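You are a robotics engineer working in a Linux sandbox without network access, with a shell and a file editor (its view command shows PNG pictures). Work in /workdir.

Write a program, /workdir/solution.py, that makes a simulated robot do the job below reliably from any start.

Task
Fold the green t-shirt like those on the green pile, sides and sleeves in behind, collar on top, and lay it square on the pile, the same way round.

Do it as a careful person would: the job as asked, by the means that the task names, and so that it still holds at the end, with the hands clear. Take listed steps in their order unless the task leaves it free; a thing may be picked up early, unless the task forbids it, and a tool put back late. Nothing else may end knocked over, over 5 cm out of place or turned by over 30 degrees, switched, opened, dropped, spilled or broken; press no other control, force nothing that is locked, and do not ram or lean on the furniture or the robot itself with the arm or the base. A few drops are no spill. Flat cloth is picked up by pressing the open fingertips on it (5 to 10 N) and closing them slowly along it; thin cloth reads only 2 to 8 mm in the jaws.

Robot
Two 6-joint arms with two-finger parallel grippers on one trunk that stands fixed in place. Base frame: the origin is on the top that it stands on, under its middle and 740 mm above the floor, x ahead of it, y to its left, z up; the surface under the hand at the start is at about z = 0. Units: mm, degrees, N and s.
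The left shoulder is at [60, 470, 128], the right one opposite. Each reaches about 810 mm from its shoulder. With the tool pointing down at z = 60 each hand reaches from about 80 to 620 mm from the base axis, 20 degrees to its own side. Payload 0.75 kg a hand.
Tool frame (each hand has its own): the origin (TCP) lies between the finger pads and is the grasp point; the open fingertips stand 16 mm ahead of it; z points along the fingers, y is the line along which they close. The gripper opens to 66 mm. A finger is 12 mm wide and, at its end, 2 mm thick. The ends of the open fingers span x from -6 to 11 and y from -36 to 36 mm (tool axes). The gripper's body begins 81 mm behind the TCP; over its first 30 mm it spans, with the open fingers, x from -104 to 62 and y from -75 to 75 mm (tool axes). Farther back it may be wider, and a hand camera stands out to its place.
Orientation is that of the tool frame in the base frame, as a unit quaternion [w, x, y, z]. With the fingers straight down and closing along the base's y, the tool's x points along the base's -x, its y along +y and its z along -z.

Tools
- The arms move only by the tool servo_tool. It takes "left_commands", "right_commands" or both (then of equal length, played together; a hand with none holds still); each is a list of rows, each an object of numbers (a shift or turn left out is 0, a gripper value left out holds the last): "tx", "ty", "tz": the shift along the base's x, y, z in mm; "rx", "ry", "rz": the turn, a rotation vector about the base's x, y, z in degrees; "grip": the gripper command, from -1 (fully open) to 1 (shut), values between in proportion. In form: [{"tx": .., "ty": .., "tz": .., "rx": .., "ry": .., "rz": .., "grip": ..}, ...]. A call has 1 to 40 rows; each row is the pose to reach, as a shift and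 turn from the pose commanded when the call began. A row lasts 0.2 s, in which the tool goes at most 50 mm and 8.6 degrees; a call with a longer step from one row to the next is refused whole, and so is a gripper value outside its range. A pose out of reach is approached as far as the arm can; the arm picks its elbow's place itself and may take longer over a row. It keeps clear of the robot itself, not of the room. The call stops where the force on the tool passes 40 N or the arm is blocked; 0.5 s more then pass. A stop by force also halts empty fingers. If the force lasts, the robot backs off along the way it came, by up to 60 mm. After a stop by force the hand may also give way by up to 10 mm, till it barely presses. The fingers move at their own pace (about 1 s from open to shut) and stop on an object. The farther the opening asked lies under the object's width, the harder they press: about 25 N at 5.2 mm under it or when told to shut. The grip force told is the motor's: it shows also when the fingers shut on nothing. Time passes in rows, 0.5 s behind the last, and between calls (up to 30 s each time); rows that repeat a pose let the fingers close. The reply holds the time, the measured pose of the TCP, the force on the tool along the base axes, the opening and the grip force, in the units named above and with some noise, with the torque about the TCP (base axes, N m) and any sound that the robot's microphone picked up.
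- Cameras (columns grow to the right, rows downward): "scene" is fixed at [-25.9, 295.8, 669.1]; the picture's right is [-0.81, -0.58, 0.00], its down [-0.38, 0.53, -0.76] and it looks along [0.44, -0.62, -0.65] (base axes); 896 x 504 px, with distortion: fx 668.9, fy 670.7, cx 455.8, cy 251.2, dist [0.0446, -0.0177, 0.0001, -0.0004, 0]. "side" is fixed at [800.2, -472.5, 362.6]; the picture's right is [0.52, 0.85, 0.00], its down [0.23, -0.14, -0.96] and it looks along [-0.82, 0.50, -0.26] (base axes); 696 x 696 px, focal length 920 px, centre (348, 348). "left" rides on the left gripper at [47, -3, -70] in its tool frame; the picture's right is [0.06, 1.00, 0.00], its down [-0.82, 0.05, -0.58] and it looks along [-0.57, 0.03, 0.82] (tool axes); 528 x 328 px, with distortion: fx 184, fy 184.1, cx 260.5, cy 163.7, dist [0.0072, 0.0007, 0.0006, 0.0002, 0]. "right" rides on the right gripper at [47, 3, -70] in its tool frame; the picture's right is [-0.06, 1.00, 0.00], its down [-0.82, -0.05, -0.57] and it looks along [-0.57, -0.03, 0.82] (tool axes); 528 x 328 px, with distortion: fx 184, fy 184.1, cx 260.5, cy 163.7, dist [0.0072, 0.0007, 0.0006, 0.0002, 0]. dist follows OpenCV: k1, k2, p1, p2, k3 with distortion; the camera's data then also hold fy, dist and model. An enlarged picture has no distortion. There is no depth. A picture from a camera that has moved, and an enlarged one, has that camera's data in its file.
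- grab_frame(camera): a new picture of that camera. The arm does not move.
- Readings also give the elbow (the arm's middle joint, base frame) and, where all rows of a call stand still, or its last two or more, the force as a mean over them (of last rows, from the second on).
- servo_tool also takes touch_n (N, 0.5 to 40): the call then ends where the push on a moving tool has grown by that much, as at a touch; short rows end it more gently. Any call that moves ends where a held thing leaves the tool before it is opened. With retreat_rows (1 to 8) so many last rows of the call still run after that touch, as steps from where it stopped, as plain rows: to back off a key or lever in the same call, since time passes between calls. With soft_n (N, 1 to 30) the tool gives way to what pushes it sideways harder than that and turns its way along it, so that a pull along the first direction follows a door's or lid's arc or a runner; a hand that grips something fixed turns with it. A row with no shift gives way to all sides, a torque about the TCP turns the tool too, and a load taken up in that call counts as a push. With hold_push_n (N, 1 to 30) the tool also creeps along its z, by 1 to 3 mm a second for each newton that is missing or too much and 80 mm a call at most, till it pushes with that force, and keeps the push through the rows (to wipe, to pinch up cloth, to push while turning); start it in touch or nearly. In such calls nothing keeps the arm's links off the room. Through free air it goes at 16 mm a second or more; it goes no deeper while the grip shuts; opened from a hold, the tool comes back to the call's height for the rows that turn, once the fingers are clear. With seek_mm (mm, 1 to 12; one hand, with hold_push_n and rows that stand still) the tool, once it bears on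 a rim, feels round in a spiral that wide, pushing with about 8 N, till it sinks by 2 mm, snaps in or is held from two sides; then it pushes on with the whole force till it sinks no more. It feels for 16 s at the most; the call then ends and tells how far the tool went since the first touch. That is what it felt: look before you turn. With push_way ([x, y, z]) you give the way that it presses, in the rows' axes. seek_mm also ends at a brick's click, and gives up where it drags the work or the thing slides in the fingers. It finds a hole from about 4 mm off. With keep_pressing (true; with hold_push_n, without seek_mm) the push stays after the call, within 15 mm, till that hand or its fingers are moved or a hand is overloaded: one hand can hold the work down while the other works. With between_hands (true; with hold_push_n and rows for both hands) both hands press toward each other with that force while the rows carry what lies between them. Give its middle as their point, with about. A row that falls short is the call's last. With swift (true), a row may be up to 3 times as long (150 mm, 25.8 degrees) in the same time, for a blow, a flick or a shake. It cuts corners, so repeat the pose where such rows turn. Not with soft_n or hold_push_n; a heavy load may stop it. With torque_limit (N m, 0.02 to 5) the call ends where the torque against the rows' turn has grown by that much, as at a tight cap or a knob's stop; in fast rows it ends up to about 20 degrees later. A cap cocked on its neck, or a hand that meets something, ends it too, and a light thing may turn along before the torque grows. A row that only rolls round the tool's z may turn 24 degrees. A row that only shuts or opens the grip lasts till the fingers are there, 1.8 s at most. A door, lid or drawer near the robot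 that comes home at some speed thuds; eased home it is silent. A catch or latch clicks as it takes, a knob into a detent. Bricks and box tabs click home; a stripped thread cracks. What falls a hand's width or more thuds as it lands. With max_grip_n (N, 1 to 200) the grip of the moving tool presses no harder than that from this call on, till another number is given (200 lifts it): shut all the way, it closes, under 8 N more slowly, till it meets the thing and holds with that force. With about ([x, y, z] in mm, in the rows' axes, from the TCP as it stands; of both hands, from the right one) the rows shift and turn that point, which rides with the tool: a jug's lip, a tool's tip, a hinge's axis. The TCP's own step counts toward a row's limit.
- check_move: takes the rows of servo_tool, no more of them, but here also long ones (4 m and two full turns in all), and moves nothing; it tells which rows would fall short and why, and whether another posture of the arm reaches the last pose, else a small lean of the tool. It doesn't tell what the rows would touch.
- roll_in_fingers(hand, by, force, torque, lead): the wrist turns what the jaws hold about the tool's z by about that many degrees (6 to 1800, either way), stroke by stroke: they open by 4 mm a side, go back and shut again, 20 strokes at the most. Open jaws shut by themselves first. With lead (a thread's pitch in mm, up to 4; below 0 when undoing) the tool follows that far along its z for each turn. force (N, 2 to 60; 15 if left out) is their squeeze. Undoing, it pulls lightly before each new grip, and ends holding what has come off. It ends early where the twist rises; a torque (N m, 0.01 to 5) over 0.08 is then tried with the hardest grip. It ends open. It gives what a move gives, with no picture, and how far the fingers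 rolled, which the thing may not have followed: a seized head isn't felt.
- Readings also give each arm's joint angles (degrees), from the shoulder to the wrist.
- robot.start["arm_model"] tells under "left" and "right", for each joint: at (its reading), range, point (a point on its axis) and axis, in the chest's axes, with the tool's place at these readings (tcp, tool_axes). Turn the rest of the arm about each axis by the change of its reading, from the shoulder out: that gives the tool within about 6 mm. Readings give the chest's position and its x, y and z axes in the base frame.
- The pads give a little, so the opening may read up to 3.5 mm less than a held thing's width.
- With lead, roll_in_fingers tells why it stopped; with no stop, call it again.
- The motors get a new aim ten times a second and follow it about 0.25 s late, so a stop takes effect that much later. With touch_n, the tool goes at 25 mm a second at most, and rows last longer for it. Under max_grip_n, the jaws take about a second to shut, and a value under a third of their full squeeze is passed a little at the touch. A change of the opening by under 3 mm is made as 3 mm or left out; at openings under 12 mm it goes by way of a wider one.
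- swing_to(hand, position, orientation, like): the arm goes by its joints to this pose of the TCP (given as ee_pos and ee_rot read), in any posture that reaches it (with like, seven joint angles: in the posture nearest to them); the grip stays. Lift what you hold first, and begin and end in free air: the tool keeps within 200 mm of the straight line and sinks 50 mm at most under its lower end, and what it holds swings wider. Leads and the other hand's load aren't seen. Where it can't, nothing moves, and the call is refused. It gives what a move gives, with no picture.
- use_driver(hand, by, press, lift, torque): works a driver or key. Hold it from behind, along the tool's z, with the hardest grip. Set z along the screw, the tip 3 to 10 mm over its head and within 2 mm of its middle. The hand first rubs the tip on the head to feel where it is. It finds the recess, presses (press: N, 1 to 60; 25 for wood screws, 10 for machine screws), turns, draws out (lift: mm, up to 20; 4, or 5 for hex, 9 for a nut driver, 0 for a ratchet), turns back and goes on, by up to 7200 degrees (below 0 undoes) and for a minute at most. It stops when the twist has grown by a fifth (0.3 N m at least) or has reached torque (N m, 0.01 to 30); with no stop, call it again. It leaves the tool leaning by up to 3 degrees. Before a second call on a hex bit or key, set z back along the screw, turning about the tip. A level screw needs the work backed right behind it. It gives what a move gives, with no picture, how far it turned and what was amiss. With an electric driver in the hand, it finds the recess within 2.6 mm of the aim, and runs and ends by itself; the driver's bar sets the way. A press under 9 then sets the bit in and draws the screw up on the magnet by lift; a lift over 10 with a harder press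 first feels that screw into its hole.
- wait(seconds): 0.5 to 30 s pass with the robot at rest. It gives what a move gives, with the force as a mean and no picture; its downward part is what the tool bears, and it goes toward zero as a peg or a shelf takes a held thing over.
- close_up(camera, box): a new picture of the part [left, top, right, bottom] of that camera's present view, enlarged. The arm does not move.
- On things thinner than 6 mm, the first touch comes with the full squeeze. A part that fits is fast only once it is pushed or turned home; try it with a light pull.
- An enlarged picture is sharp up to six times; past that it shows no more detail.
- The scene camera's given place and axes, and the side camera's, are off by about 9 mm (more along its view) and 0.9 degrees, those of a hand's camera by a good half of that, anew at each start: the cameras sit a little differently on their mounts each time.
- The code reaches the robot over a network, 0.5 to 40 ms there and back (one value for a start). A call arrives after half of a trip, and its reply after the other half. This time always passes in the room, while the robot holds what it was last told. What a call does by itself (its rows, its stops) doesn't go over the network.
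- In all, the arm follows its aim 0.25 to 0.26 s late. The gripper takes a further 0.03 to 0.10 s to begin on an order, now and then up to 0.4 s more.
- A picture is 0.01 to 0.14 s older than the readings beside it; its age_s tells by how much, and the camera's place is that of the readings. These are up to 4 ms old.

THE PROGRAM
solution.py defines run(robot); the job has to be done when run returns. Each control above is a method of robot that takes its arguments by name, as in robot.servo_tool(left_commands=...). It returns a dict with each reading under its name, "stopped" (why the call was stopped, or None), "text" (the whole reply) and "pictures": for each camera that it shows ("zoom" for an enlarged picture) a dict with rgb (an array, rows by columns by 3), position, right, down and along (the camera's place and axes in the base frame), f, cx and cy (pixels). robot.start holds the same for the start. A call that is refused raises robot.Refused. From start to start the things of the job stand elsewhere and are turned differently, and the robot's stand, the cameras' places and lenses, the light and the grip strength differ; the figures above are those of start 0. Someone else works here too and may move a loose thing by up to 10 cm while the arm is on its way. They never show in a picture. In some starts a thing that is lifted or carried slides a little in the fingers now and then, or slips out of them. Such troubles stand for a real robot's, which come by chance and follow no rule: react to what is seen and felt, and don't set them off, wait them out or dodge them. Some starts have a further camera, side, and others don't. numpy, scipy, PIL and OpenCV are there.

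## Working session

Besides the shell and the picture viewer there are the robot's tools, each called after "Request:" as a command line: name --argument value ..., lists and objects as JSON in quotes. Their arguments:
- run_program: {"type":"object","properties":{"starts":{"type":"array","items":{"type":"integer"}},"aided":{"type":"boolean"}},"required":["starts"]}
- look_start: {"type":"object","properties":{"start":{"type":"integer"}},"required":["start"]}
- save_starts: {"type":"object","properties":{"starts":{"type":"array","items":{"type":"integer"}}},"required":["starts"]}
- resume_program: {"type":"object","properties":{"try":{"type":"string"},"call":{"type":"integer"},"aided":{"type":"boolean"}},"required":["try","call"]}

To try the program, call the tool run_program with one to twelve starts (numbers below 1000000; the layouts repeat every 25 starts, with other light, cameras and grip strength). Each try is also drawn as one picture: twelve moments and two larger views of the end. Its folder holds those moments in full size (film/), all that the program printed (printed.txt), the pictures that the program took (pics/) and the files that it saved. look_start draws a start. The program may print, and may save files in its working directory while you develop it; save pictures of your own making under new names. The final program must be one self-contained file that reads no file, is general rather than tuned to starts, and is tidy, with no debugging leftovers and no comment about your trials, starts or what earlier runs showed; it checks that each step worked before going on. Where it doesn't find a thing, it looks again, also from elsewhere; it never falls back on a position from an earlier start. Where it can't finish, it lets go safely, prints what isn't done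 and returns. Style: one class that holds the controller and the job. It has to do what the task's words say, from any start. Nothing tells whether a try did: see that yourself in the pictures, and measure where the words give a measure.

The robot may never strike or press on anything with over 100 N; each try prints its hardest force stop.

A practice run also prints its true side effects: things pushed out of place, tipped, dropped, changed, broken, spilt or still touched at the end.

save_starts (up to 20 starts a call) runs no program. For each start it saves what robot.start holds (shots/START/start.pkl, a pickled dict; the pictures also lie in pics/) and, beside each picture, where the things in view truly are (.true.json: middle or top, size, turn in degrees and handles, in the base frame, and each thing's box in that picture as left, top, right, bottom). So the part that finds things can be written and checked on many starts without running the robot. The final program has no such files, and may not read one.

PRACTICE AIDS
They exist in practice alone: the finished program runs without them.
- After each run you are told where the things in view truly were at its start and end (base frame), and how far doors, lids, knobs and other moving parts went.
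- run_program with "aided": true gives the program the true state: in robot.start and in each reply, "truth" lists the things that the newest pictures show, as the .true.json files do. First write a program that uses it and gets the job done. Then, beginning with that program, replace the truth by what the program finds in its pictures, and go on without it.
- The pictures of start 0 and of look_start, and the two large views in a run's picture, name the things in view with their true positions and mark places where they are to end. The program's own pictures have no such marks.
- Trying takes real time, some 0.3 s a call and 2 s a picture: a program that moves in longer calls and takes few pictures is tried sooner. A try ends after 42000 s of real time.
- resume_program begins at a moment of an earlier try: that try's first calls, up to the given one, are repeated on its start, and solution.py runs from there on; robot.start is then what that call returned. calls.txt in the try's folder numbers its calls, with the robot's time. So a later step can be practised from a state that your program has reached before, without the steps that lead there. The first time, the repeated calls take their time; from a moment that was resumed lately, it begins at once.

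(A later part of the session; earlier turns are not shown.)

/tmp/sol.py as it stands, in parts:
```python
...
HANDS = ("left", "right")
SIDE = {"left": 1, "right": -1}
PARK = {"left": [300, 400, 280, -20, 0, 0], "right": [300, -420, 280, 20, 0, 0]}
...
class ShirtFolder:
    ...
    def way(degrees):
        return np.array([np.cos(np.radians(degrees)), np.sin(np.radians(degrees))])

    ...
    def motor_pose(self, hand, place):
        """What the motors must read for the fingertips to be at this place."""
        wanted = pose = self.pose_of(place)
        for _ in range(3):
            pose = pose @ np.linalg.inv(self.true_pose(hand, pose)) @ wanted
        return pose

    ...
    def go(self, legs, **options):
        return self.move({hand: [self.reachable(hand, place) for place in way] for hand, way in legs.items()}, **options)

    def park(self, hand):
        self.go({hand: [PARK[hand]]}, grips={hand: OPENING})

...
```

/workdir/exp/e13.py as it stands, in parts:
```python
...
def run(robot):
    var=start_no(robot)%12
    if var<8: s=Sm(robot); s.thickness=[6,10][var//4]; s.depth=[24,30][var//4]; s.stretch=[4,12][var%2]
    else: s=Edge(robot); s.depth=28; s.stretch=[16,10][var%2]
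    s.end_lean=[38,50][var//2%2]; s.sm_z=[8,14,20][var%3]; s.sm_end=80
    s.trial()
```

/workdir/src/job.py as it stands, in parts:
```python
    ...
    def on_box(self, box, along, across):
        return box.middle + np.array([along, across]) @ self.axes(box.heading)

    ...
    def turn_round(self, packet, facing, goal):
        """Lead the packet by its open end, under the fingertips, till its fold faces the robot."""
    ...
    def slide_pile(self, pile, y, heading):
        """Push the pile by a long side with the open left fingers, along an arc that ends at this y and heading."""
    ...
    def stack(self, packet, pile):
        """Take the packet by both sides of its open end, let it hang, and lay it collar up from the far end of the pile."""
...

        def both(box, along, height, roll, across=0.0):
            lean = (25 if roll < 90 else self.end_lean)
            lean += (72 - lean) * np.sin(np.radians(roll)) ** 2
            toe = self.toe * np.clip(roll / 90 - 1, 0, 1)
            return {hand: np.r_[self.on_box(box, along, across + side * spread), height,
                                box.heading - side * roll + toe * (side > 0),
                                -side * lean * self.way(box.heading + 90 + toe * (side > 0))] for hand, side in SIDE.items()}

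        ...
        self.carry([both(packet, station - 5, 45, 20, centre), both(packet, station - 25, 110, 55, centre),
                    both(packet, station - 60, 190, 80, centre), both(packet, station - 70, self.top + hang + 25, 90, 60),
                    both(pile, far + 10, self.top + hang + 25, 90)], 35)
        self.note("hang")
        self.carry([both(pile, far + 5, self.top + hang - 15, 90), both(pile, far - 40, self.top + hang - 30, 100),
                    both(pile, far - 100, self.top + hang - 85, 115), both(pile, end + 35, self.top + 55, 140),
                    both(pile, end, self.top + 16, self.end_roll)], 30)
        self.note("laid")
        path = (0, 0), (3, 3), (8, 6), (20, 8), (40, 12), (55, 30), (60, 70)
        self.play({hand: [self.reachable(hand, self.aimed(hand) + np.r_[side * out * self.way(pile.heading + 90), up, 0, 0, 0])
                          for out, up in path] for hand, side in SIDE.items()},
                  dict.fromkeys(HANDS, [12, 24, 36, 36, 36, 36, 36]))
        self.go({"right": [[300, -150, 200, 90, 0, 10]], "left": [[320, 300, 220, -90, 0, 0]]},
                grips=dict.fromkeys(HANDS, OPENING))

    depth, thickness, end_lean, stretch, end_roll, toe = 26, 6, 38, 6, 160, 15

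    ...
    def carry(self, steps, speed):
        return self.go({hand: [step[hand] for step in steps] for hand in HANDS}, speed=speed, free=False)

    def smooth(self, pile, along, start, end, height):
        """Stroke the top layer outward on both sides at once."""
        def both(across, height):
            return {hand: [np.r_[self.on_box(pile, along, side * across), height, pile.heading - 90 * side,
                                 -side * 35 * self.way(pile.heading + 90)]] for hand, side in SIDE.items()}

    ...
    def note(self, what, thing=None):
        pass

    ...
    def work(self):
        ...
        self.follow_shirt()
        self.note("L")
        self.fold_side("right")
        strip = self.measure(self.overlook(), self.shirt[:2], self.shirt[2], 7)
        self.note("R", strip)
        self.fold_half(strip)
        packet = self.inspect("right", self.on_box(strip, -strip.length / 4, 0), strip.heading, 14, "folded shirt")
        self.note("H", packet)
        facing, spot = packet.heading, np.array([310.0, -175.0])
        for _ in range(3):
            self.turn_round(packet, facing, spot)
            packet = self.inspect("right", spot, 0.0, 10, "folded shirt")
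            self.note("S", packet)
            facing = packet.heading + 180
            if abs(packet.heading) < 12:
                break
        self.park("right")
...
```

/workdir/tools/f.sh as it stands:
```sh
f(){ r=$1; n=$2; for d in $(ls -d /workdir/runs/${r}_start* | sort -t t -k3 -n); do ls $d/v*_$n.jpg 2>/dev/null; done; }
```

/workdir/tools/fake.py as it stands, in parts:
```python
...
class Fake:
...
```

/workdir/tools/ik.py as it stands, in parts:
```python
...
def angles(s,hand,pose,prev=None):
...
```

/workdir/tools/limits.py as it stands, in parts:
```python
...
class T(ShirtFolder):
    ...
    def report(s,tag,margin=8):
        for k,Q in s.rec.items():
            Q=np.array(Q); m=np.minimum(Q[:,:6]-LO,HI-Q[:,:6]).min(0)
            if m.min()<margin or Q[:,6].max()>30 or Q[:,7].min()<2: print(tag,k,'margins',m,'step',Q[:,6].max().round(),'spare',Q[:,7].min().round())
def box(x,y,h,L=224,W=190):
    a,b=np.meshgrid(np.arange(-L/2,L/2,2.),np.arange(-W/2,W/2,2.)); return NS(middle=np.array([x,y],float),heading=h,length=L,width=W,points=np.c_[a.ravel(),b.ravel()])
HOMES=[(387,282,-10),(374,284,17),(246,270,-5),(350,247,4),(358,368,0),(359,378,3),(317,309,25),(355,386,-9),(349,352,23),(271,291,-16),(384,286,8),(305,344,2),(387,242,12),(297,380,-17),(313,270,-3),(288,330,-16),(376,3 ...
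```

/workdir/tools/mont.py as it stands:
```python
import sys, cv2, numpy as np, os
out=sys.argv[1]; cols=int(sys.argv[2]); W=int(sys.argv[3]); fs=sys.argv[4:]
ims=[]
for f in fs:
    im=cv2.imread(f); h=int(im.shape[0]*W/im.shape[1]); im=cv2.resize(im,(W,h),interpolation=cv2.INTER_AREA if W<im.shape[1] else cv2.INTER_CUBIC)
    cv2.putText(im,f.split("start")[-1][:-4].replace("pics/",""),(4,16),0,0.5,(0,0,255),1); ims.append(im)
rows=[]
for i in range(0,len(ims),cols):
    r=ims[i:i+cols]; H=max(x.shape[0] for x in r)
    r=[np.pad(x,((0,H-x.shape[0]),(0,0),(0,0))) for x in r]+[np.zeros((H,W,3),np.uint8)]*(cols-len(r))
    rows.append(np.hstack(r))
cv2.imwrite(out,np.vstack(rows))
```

```bash
cd /workdir && cat > /tmp/t.py <<'E'
exec(open('/workdir/tools/limits.py').read())
s=T(Fake(0))
for h,g in SIDE.items():
 for x in (255,400):
  pile=box(x,145,5)
  for lean in (20,35,50,60):
    out=[]
    for toe in (-15,0,15,30):
      for roll in (140,160,180):
        p=np.r_[s.on_box(pile,-64,g*80),56,5-g*roll+g*toe,-g*lean*s.way(95+g*toe)]
        q=angles(s,h,s.motor_pose(h,p)); out.append((q[5]+90)%360-90-360*(((q[5]+90)%360-90)>30))
    print(h,x,lean,np.array(out).reshape(4,3).round().tolist(),q[:5])
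E
python /tmp/t.py
```

```text
left 255 20 [[-112.0, -132.0, -152.0], [-89.0, -109.0, -129.0], [-62.0, -82.0, -102.0], [-33.0, -53.0, -73.0]] [ 67.  -7. 132.  -7.  35.]
left 255 35 [[-146.0, -166.0, -186.0], [-125.0, -145.0, -165.0], [-81.0, -101.0, -121.0], [-9.0, -29.0, -49.0]] [ 70. -13. 143. -29.  18.]
left 255 50 [[-180.0, -200.0, -220.0], [-176.0, -196.0, -216.0], [-188.0, -208.0, -228.0], [-278.0, -298.0, -318.0]] [  76.  -14.  154. -117.   18.]
left 255 60 [[-199.0, -219.0, -239.0], [-201.0, -221.0, -241.0], [-215.0, -235.0, -255.0], [-249.0, -269.0, -289.0]] [  80.   -7.  160. -142.   37.]
left 400 20 [[-132.0, -152.0, -172.0], [-115.0, -135.0, -155.0], [-95.0, -115.0, -135.0], [-71.0, -91.0, -111.0]] [ 40.   9. 115.   9.  36.]
left 400 35 [[-155.0, -175.0, -195.0], [-144.0, -164.0, -184.0], [-129.0, -149.0, -169.0], [-99.0, -119.0, -139.0]] [ 37.   5. 127.  36.  18.]
left 400 50 [[-177.0, -197.0, -217.0], [-175.0, -195.0, -215.0], [-176.0, -196.0, -216.0], [-187.0, -207.0, -227.0]] [ 34.   5. 138. 122.  19.]
left 400 60 [[-189.0, -209.0, -229.0], [-192.0, -212.0, -232.0], [-198.0, -218.0, -238.0], [-211.0, -231.0, -251.0]] [ 31.   9. 143. 143.  36.]
right 255 20 [[-96.0, -116.0, -136.0], [-77.0, -97.0, -117.0], [-57.0, -77.0, -97.0], [-35.0, -55.0, -75.0]] [77. 39. 71. -5. 50.]
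right 255 35 [[-117.0, -137.0, -157.0], [-96.0, -116.0, -136.0], [-62.0, -82.0, -102.0], [-23.0, -43.0, -63.0]] [ 78.  33.  87. -17.  26.]
right 255 50 [[-151.0, -171.0, -191.0], [-148.0, -168.0, -188.0], [-152.0, -172.0, -192.0], [-312.0, 28.0, 8.0]] [ 80.  31.  99. -88.  11.]
right 255 60 [[-173.0, -193.0, -213.0], [-185.0, -205.0, -225.0], [-216.0, -236.0, -256.0], [-260.0, -280.0, -300.0]] [  81.   32.  105. -140.   22.]
right 400 20 [[-108.0, -128.0, -148.0], [-92.0, -112.0, -132.0], [-74.0, -94.0, -114.0], [-54.0, -74.0, -94.0]] [61. 50. 53.  1. 57.]
right 400 35 [[-123.0, -143.0, -163.0], [-108.0, -128.0, -148.0], [-87.0, -107.0, -127.0], [-57.0, -77.0, -97.0]] [61. 42. 73.  4. 31.]
right 400 50 [[-144.0, -164.0, -184.0], [-139.0, -159.0, -179.0], [-130.0, -150.0, -170.0], [-87.0, -107.0, -127.0]] [61. 39. 87. 34.  6.]
right 400 60 [[-159.0, -179.0, -199.0], [-163.0, -183.0, -203.0], [-174.0, -194.0, -214.0], [-215.0, -235.0, -255.0]] [ 60.  39.  93. 162.  13.]
```

```bash
cd /workdir && python - <<'E'
s=open('src/job.py').read()
a=s.index("        def both(box, along, height, roll, across=0.0):"); b=s.index("        path = (0, 0)")
s=s[:a]+'''        def both(box, along, height, roll, lean, across=0.0):
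            return {hand: np.r_[self.on_box(box, along, across + side * spread), height, box.heading - side * roll,
                                -side * lean * self.way(box.heading + 90)] for hand, side in SIDE.items()}

        hang, far, centre = self.top + packet.length - behind, pile.length / 2, (left + right) / 2
        end = behind - packet.length / 2
        self.carry([both(packet, station - 5, 45, 20, 30, centre), both(packet, station - 25, 110, 55, 56, centre),
                    both(packet, station - 60, 190, 80, 70, centre), both(packet, station - 60, hang + 25, 90, 72, 60),
                    both(pile, far + 10, hang + 25, 90, 72)], 35)
        self.note("hang")
        self.carry([both(pile, far + 5, hang - 15, 90, 72), both(pile, far - 40, hang - 30, 100, 66),
                    both(pile, far - 100, hang - 85, 115, 55), both(pile, end + 35, self.top + 55, 138, 38),
                    both(pile, end, self.top + 16, self.end_roll, self.end_lean)], 30)
        self.note("laid")
'''+s[b:]
s=s.replace("depth, thickness, end_lean, stretch, end_roll, toe = 26, 6, 38, 6, 160, 15","depth, thickness, end_lean, stretch, end_roll = 26, 6, 32, 6, 162")
s=s.replace("np.array([310.0, -175.0])","np.array([258.0, -135.0])")
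open('src/job.py','w').write(s)
E
cat src/core.py src/job.py > /tmp/sol.py; cat > /tmp/t.py <<'E'
exec(open('/workdir/tools/limits.py').read())
for n in (2,11,16):
    x,y,h=HOMES[n]
    s=T(Fake(0)); s.go({k:[PARK[k]] for k in HANDS}); home=box(x,y,h,W=177)
    s.go({'right':[[130,-100,250,0,-10,0]]}); s.turn_round(box(175,-100,0),0,np.array([258,-135.])); s.go({'right':[[210,-135,245,0,-10,0]]}); s.park('right')
    s.go({'left':[[x-48,y,265,h,-10,0]]}); m=s.slide_pile(home,145,5); pile=box(*m,5,W=177); s.go({'left':[[m[0]-48,145,265,5,-10,0]]})
    s.stack(box(258,-135,0),pile); s.go({'left':[[m[0]-48,145,285,5,-10,0]]}); s.smooth(pile,-62,55,80,54);s.go({'right':[[300,-150,200,90,0,10]]}); s.go({'left':[[m[0]-48,145,285,5,-10,0]]}); s.park('right'); e=s.slide_pile(pile,y,h)
    s.report(f'{n} {m} {e-home.middle}',20)
E
python /tmp/t.py
```

```text
2 [246. 145.] [0. 0.] ('go', 'left') margins [113.  43.  38. 150.  17. 106.] step 16.0 spare 45.0
2 [246. 145.] [0. 0.] ('slide_pile', 'left') margins [107.  25.  30. 153.  15.  71.] step 13.0 spare 20.0
11 [317. 145.] [0. 0.] ('go', 'left') margins [121.  43.  46. 144.  13. 114.] step 16.0 spare 45.0
11 [317. 145.] [0. 0.] ('slide_pile', 'left') margins [113.  17.  28. 153.  14.  61.] step 12.0 spare 8.0
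11 [317. 145.] [0. 0.] ('stack', 'left') margins [113.  23.  33.  75.  22.  19.] step 17.0 spare 27.0
11 [317. 145.] [0. 0.] ('smooth', 'left') margins [123.  62.  34. 124.  20.  85.] step 14.0 spare 75.0
16 [413. 145.] [0. 0.] ('go', 'left') margins [121.  42.  34. 141.   6. 106.] step 16.0 spare 14.0
16 [413. 145.] [0. 0.] ('slide_pile', 'left') margins [121.   9.  27. 153.   9.  81.] step 12.0 spare 8.0
16 [413. 145.] [0. 0.] ('stack', 'left') margins [113.  23.  43.  75.  14.  11.] step 17.0 spare 26.0
16 [413. 145.] [0. 0.] ('stack', 'right') margins [121.  12.  28.  84.  29.  43.] step 22.0 spare 8.0
16 [413. 145.] [0. 0.] ('smooth', 'left') margins [133.  49.  47. 126.  15.  80.] step 13.0 spare 33.0
```

```bash
cd /workdir && grep -n "258\|end_roll" src/job.py && sed -i 's/s.end_lean=\[38,50\]/s.end_lean=[24,34]/' exp/e13.py && cat exp/e13.py && cat src/core.py src/job.py src/wrap.py exp/e13.py > solution.py && python -c "import ast;ast.parse(open('solution.py').read())" && ls runs | tail -3 && sed -n 10,60p src/wrap.py | cut -c1-220
```

```text
291:                    both(pile, end, self.top + 16, self.end_roll, self.end_lean)], 30)
300:    depth, thickness, end_lean, stretch, end_roll = 26, 6, 32, 6, 162
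342:        facing, spot = packet.heading, np.array([258.0, -135.0])
class Sm(Dev):
    def after(s,pile):
        s.smooth(pile,-62,55,s.sm_end,s.top+s.sm_z); s.go({'right':[[300,-150,200,90,0,10]]})
        s.note('sm',s.inspect('left',pile.middle,pile.heading,s.top+14,'pile'))
class Edge(Sm):
    def tilt(s,w): s.pinned=3; return np.radians(28)
    def taut(s,spread,width): return width/2-s.stretch
def run(robot):
    var=start_no(robot)%12
    if var<8: s=Sm(robot); s.thickness=[6,10][var//4]; s.depth=[24,30][var//4]; s.stretch=[4,12][var%2]
    else: s=Edge(robot); s.depth=28; s.stretch=[16,10][var%2]
    s.end_lean=[24,34][var//2%2]; s.sm_z=[8,14,20][var%3]; s.sm_end=80
    s.trial()
015_start7
015_start8
015_start9
        super().__init__(robot); s.t0=time.time(); s.f=open('log.txt','w'); s.k=0; s.aided='truth' in robot.start; s.views=[]
    def log(s,*a):
        with np.printoptions(precision=1,suppress=True,linewidth=200): print(*a,file=s.f,flush=True)
    def play(s,rows,grips=None,**o):
        ok=super().play(rows,grips,**o); L=s.state
        for h in rows:
            s.log(f"t={L['clock']:.1f} n={len(rows[h])}",h[0],'want',np.array(rows[h][-1]),'err',s.where(h)-rows[h][-1],'F',L[h+'_force'],'w',L[h+'_width'],L[h+'_finger_force'],'j',np.round(L[h+'_joint angles'][4:]).asty
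        ex=[l for l in L['text'].split('\n') if not l.startswith(('clock','left_','right_','chest','stops so far','left joints','right joints'))]
        if ex: s.log('   TEXT',' | '.join(ex)[:300])
        return ok
    def look(s,hand):
        r=s.robot.grab_frame(camera=hand); s.truth=r.get('truth',[]); s.view=s.view_of(hand,r['pictures'][hand])
        s.views.append((s.view,{h:e.copy() for h,e in s.errors.items()},s.truth)); return s.view
    def save(s,name,im): s.k+=1; cv2.imwrite(f'v{s.k:02d}_{name}.jpg',im[...,::-1])
    def zoom(s,name,h,box=(180,50,348,190)): s.save(name+'_zoom',s.robot.close_up(camera=h,box=list(box))['pictures']['zoom']['rgb'])
    def shot(s,name,*cams):
        for c in cams:
            if c in s.robot.start['pictures']: r=s.robot.grab_frame(camera=c); s.save(f'{name}_{c}',r['pictures'][c]['rgb']); s.truth=r.get('truth',[])
    def tell(s,name):
        for t in s.truth:
            if t['name']=='green t-shirt': s.log('  TRUTH',name,t['own_corners'],t['neck'],t['top_z'])
        if name in('pile','on','end'): s.log('  PILE',name,[(t['centre'],t['yaw']-90,t['size']) for t in s.truth if t['name'].startswith('folded')])
    def plan(s,name,mid,heading,z,hl,hw,ref=None):
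        im=s.plan_view(s.view,s.grid(np.array(mid,float),heading+180,hl,hw,1.),z)[0].copy()
        if ref: cv2.rectangle(im,(int(hw-ref[1]/2),int(hl-ref[0]/2)),(int(hw+ref[1]/2),int(hl+ref[0]/2)),(255,80,0),1)
        s.save(name+'_top',im)
    def note(s,what,b=None):
        if b is not None: s.log('BOX',what,b.middle,round(b.heading,1),'L',round(b.length,1),'W',round(b.width,1),'fill',round(len(b.points)*4/b.length/b.width,3),'top',getattr(s,'top',None))
        if what=='L': s.plan(what,s.shirt[:2],s.shirt[2],7,260,290); s.log('refit',s.shirt[:3],s.view['fit'])
        if what=='R': s.plan(what,b.middle,b.heading,7,260,140,(b.length,189)); s.log('  widths',np.array([np.ptp(s.extent(b,1,a,a+8)) for a in range(-185,200,32)]))
        if what in('H','S'): s.plan(what,b.middle,b.heading,12,150,140,(229,189))
        if what=='pile': s.plan(what,b.middle,b.heading,s.top-10,150,140,(229,189)); s.last=b
        if what in('on','sm','end'):
            P=sorted([t for t in s.truth if t['name'].startswith('folded')],key=lambda t:-t['centre'][2])
            m,a=(P[0]['centre'][:2],P[0]['yaw']-90) if P else ((s.last.middle,s.last.heading) if what!='end' else (b.middle,b.heading))
            s.plan(what,m,a,s.top+14,150,140,(229,189))
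        if what in('hang','laid','on','sm'): s.shot(what,'side' if 'side' in s.robot.start['pictures'] else 'scene')
        s.tell(what)
    def survey_shirt(s):
        super().survey_shirt(); s.log('shirt',s.shirt,[v[0].get('fit') for v in s.views])
    def clamp(s,*a,**k):
        r=super().clamp(*a,**k); s.zoom('open','left'); s.zoom('open','right'); return r
    def trial(s):
        try: s.work()
        except Exception: s.log(traceback.format_exc()); print(traceback.format_exc()[-300:])
        pickle.dump(s.views,open('views.pkl','wb'))
```

Request:
run_program --starts '[37,38,39,40,41,42,43,44,45,46,47,48]' --aided true

```text
start 37: the program ran to its end; ended at 224 s after 128 calls; force stops 0; side effects: none; picture: runs/016_start37/film.png
truly, at the start (base frame, mm): green t-shirt middle [279.0, -100.0, 2.0], its own corners (two of the hem, then the upper outer ends) [[510.0, 67.0, 2.0], [511.0, -266.0, 2.0], [164.0, -352.0, 3.0], [164.0, 153.0, 3.0]], the middle of its top edge [76.0, -100.0, 2.0], 100% lying open; folded green t-shirt middle [388.0, 244.0, 31.0], turned 103.0 degrees; folded green t-shirt middle [386.0, 246.0, 10.0], turned 100.0 degrees
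truly, at the end (base frame, mm): green t-shirt middle [390.0, 255.0, 51.0], its own corners (two of the hem, then the upper outer ends) [[292.0, 157.0, 49.0], [266.0, 335.0, 42.0], [383.0, 231.0, 47.0], [370.0, 268.0, 51.0]], the middle of its top edge [281.0, 225.0, 44.0], 31% lying open; folded green t-shirt middle [384.0, 252.0, 31.0], turned 97.0 degrees; folded green t-shirt middle [385.0, 238.0, 10.0], turned 98.0 degrees

start 38: the program ran to its end; ended at 215 s after 131 calls; force stops 0; side effects: none; picture: runs/016_start38/film.png
truly, at the start (base frame, mm): green t-shirt middle [279.0, -100.0, 2.0], its own corners (two of the hem, then the upper outer ends) [[510.0, 67.0, 2.0], [510.0, -266.0, 2.0], [164.0, -352.0, 3.0], [164.0, 152.0, 3.0]], the middle of its top edge [76.0, -100.0, 2.0], 100% lying open; folded green t-shirt middle [296.0, 381.0, 31.0], turned 72.0 degrees; folded green t-shirt middle [301.0, 388.0, 10.0], turned 70.0 degrees
truly, at the end (base frame, mm): green t-shirt middle [302.0, 379.0, 54.0], its own corners (two of the hem, then the upper outer ends) [[186.0, 371.0, 45.0], [232.0, 447.0, 47.0], [293.0, 353.0, 50.0], [293.0, 413.0, 51.0]], the middle of its top edge [211.0, 426.0, 44.0], 28% lying open; folded green t-shirt middle [308.0, 391.0, 31.0], turned 66.0 degrees; folded green t-shirt middle [304.0, 377.0, 10.0], turned 68.0 degrees

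start 39: the program ran to its end; ended at 214 s after 128 calls; force stops 0; side effects: none; picture: runs/016_start39/film.png
truly, at the start (base frame, mm): green t-shirt middle [279.0, -100.0, 2.0], its own corners (two of the hem, then the upper outer ends) [[510.0, 67.0, 2.0], [510.0, -266.0, 2.0], [164.0, -352.0, 3.0], [164.0, 152.0, 3.0]], the middle of its top edge [76.0, -100.0, 2.0], 100% lying open; folded green t-shirt middle [314.0, 266.0, 31.0], turned 88.0 degrees; folded green t-shirt middle [316.0, 277.0, 10.0], turned 85.0 degrees
truly, at the end (base frame, mm): green t-shirt middle [316.0, 275.0, 51.0], its own corners (two of the hem, then the upper outer ends) [[206.0, 211.0, 48.0], [207.0, 337.0, 52.0], [300.0, 261.0, 46.0], [293.0, 285.0, 54.0]], the middle of its top edge [216.0, 289.0, 51.0], 29% lying open; folded green t-shirt middle [317.0, 291.0, 31.0], turned 86.0 degrees; folded green t-shirt middle [318.0, 285.0, 10.0], turned 84.0 degrees

start 40: the program ran to its end; ended at 224 s after 131 calls; force stops 0; side effects: none; picture: runs/016_start40/film.png
truly, at the start (base frame, mm): green t-shirt middle [279.0, -100.0, 2.0], its own corners (two of the hem, then the upper outer ends) [[510.0, 67.0, 2.0], [511.0, -266.0, 2.0], [164.0, -352.0, 3.0], [164.0, 153.0, 3.0]], the middle of its top edge [76.0, -100.0, 2.0], 100% lying open; folded green t-shirt middle [287.0, 329.0, 31.0], turned 74.0 degrees; folded green t-shirt middle [292.0, 337.0, 10.0], turned 72.0 degrees
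truly, at the end (base frame, mm): green t-shirt middle [286.0, 325.0, 56.0], its own corners (two of the hem, then the upper outer ends) [[200.0, 315.0, 50.0], [203.0, 395.0, 48.0], [268.0, 303.0, 48.0], [283.0, 331.0, 50.0]], the middle of its top edge [184.0, 355.0, 46.0], 28% lying open; folded green t-shirt middle [282.0, 324.0, 31.0], turned 70.0 degrees; folded green t-shirt middle [281.0, 300.0, 10.0], turned 72.0 degrees

start 41: the program ran to its end; ended at 219 s after 131 calls; force stops 0; side effects: none; picture: runs/016_start41/film.png
truly, at the start (base frame, mm): green t-shirt middle [279.0, -100.0, 2.0], its own corners (two of the hem, then the upper outer ends) [[510.0, 67.0, 2.0], [510.0, -266.0, 2.0], [164.0, -352.0, 3.0], [164.0, 152.0, 3.0]], the middle of its top edge [76.0, -100.0, 2.0], 100% lying open; folded green t-shirt middle [376.0, 331.0, 31.0], turned 108.0 degrees; folded green t-shirt middle [374.0, 336.0, 10.0], turned 106.0 degrees
truly, at the end (base frame, mm): green t-shirt middle [390.0, 339.0, 52.0], its own corners (two of the hem, then the upper outer ends) [[311.0, 261.0, 47.0], [291.0, 359.0, 54.0], [389.0, 317.0, 47.0], [370.0, 355.0, 51.0]], the middle of its top edge [282.0, 319.0, 43.0], 29% lying open; folded green t-shirt middle [382.0, 352.0, 31.0], turned 107.0 degrees; folded green t-shirt middle [384.0, 337.0, 10.0], turned 105.0 degrees

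start 42: the program ran to its end; ended at 253 s after 152 calls; force stops 0; side effects: none; picture: runs/016_start42/film.png
truly, at the start (base frame, mm): green t-shirt middle [279.0, -100.0, 2.0], its own corners (two of the hem, then the upper outer ends) [[510.0, 67.0, 2.0], [510.0, -266.0, 2.0], [164.0, -352.0, 3.0], [164.0, 152.0, 3.0]], the middle of its top edge [76.0, -100.0, 2.0], 100% lying open; folded green t-shirt middle [360.0, 307.0, 31.0], turned 96.0 degrees; folded green t-shirt middle [358.0, 311.0, 10.0], turned 93.0 degrees
truly, at the end (base frame, mm): green t-shirt middle [234.0, -103.0, 11.0], its own corners (two of the hem, then the upper outer ends) [[278.0, -200.0, 7.0], [334.0, -103.0, 7.0], [264.0, -147.0, 17.0], [266.0, -134.0, 17.0]], the middle of its top edge [320.0, -181.0, 2.0], 31% lying open; folded green t-shirt middle [362.0, 313.0, 31.0], turned 94.0 degrees; folded green t-shirt middle [361.0, 313.0, 10.0], turned 93.0 degrees

start 43: the program ran to its end; ended at 216 s after 128 calls; force stops 0; side effects: none; picture: runs/016_start43/film.png
truly, at the start (base frame, mm): green t-shirt middle [279.0, -100.0, 2.0], its own corners (two of the hem, then the upper outer ends) [[510.0, 67.0, 2.0], [511.0, -266.0, 2.0], [164.0, -352.0, 3.0], [164.0, 153.0, 3.0]], the middle of its top edge [76.0, -100.0, 2.0], 100% lying open; folded green t-shirt middle [400.0, 289.0, 31.0], turned 96.0 degrees; folded green t-shirt middle [397.0, 294.0, 10.0], turned 94.0 degrees
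truly, at the end (base frame, mm): green t-shirt middle [405.0, 307.0, 54.0], its own corners (two of the hem, then the upper outer ends) [[307.0, 245.0, 45.0], [302.0, 326.0, 49.0], [407.0, 280.0, 47.0], [412.0, 308.0, 51.0]], the middle of its top edge [304.0, 304.0, 61.0], 29% lying open; folded green t-shirt middle [403.0, 304.0, 31.0], turned 95.0 degrees; folded green t-shirt middle [399.0, 297.0, 10.0], turned 94.0 degrees

start 44: the program ran to its end; ended at 217 s after 131 calls; force stops 0; side effects: none; picture: runs/016_start44/film.png
truly, at the start (base frame, mm): green t-shirt middle [279.0, -100.0, 2.0], its own corners (two of the hem, then the upper outer ends) [[510.0, 67.0, 2.0], [510.0, -266.0, 2.0], [164.0, -352.0, 3.0], [164.0, 152.0, 3.0]], the middle of its top edge [76.0, -100.0, 2.0], 100% lying open; folded green t-shirt middle [350.0, 352.0, 31.0], turned 58.0 degrees; folded green t-shirt middle [357.0, 354.0, 10.0], turned 55.0 degrees
truly, at the end (base frame, mm): green t-shirt middle [350.0, 358.0, 55.0], its own corners (two of the hem, then the upper outer ends) [[241.0, 374.0, 48.0], [292.0, 457.0, 47.0], [325.0, 344.0, 46.0], [359.0, 381.0, 50.0]], the middle of its top edge [266.0, 413.0, 50.0], 28% lying open; folded green t-shirt middle [348.0, 353.0, 31.0], turned 57.0 degrees; folded green t-shirt middle [350.0, 351.0, 10.0], turned 56.0 degrees

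start 45: the program ran to its end; ended at 220 s after 128 calls; force stops 0; side effects: none; picture: runs/016_start45/film.png
truly, at the start (base frame, mm): green t-shirt middle [279.0, -100.0, 2.0], its own corners (two of the hem, then the upper outer ends) [[510.0, 67.0, 2.0], [510.0, -266.0, 2.0], [164.0, -352.0, 3.0], [164.0, 152.0, 3.0]], the middle of its top edge [76.0, -100.0, 2.0], 100% lying open; folded green t-shirt middle [320.0, 260.0, 31.0], turned 87.0 degrees; folded green t-shirt middle [322.0, 271.0, 10.0], turned 84.0 degrees
truly, at the end (base frame, mm): green t-shirt middle [326.0, 269.0, 54.0], its own corners (two of the hem, then the upper outer ends) [[218.0, 217.0, 49.0], [229.0, 314.0, 52.0], [323.0, 249.0, 46.0], [335.0, 282.0, 50.0]], the middle of its top edge [220.0, 278.0, 50.0], 28% lying open; folded green t-shirt middle [322.0, 272.0, 31.0], turned 86.0 degrees; folded green t-shirt middle [321.0, 271.0, 10.0], turned 86.0 degrees

start 46: the program ran to its end; ended at 215 s after 128 calls; force stops 0; side effects: none; picture: runs/016_start46/film.png
truly, at the start (base frame, mm): green t-shirt middle [279.0, -100.0, 2.0], its own corners (two of the hem, then the upper outer ends) [[510.0, 67.0, 2.0], [511.0, -266.0, 2.0], [164.0, -352.0, 3.0], [164.0, 153.0, 3.0]], the middle of its top edge [76.0, -100.0, 2.0], 100% lying open; folded green t-shirt middle [261.0, 280.0, 31.0], turned 80.0 degrees; folded green t-shirt middle [264.0, 293.0, 10.0], turned 77.0 degrees
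truly, at the end (base frame, mm): green t-shirt middle [278.0, 292.0, 53.0], its own corners (two of the hem, then the upper outer ends) [[150.0, 233.0, 46.0], [187.0, 389.0, 51.0], [278.0, 278.0, 47.0], [270.0, 304.0, 50.0]], the middle of its top edge [175.0, 309.0, 50.0], 31% lying open; folded green t-shirt middle [272.0, 291.0, 31.0], turned 75.0 degrees; folded green t-shirt middle [270.0, 292.0, 10.0], turned 77.0 degrees

start 47: the program ran to its end; ended at 215 s after 128 calls; force stops 0; side effects: none; picture: runs/016_start47/film.png
truly, at the start (base frame, mm): green t-shirt middle [279.0, -100.0, 2.0], its own corners (two of the hem, then the upper outer ends) [[510.0, 67.0, 2.0], [510.0, -266.0, 2.0], [164.0, -352.0, 3.0], [164.0, 152.0, 3.0]], the middle of its top edge [76.0, -100.0, 2.0], 100% lying open; folded green t-shirt middle [338.0, 300.0, 31.0], turned 92.0 degrees; folded green t-shirt middle [338.0, 307.0, 10.0], turned 90.0 degrees
truly, at the end (base frame, mm): green t-shirt middle [361.0, 304.0, 54.0], its own corners (two of the hem, then the upper outer ends) [[264.0, 268.0, 49.0], [252.0, 351.0, 50.0], [344.0, 272.0, 47.0], [353.0, 293.0, 52.0]], the middle of its top edge [266.0, 309.0, 50.0], 28% lying open; folded green t-shirt middle [352.0, 309.0, 31.0], turned 91.0 degrees; folded green t-shirt middle [350.0, 306.0, 10.0], turned 90.0 degrees

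start 48: the program ran to its end; ended at 225 s after 131 calls; force stops 0; side effects: none; picture: runs/016_start48/film.png
truly, at the start (base frame, mm): green t-shirt middle [279.0, -100.0, 2.0], its own corners (two of the hem, then the upper outer ends) [[510.0, 67.0, 2.0], [510.0, -266.0, 2.0], [164.0, -352.0, 3.0], [164.0, 152.0, 3.0]], the middle of its top edge [76.0, -100.0, 2.0], 100% lying open; folded green t-shirt middle [325.0, 319.0, 31.0], turned 75.0 degrees; folded green t-shirt middle [329.0, 327.0, 10.0], turned 72.0 degrees
truly, at the end (base frame, mm): green t-shirt middle [330.0, 319.0, 54.0], its own corners (two of the hem, then the upper outer ends) [[219.0, 303.0, 47.0], [250.0, 417.0, 50.0], [322.0, 298.0, 46.0], [325.0, 334.0, 51.0]], the middle of its top edge [226.0, 348.0, 47.0], 30% lying open; folded green t-shirt middle [323.0, 319.0, 31.0], turned 72.0 degrees; folded green t-shirt middle [324.0, 318.0, 10.0], turned 72.0 degrees
```

```bash
cd /workdir && . tools/f.sh; python tools/mont.py view/a.jpg 6 281 $(f 016 on_top) $(f 016 sm_top); python tools/mont.py view/b.jpg 6 281 $(f 016 H_top) $(for d in runs/016_start*; do ls $d/v*_S_top.jpg | head -1; done); for d in runs/016_start*; do echo $d $(grep "TRUTH \(H\|on\|sm\|end\)" $d/log.txt | awk '{print $2,$NF}') $(grep -c TEXT $d/log.txt); done
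```

```text
runs/016_start37 H 36.0 on 76.0 sm 86.0 end 85.0 1
runs/016_start38 H 45.0 on 84.0 sm 78.0 end 77.0 0
runs/016_start39 H 35.0 on 73.0 sm 75.0 end 77.0 0
runs/016_start40 H 47.0 on 87.0 sm 87.0 end 88.0 0
runs/016_start41 H 39.0 on 81.0 sm 76.0 end 76.0 2
runs/016_start42 H 35.0 on 42.0 sm 42.0 end 42.0 3
runs/016_start43 H 36.0 on 82.0 sm 75.0 end 76.0 2
runs/016_start44 H 42.0 on 87.0 sm 85.0 end 84.0 0
runs/016_start45 H 37.0 on 78.0 sm 77.0 end 77.0 0
runs/016_start46 H 42.0 on 81.0 sm 81.0 end 81.0 0
runs/016_start47 H 37.0 on 82.0 sm 74.0 end 74.0 0
runs/016_start48 H 44.0 on 82.0 sm 80.0 end 80.0 0
```

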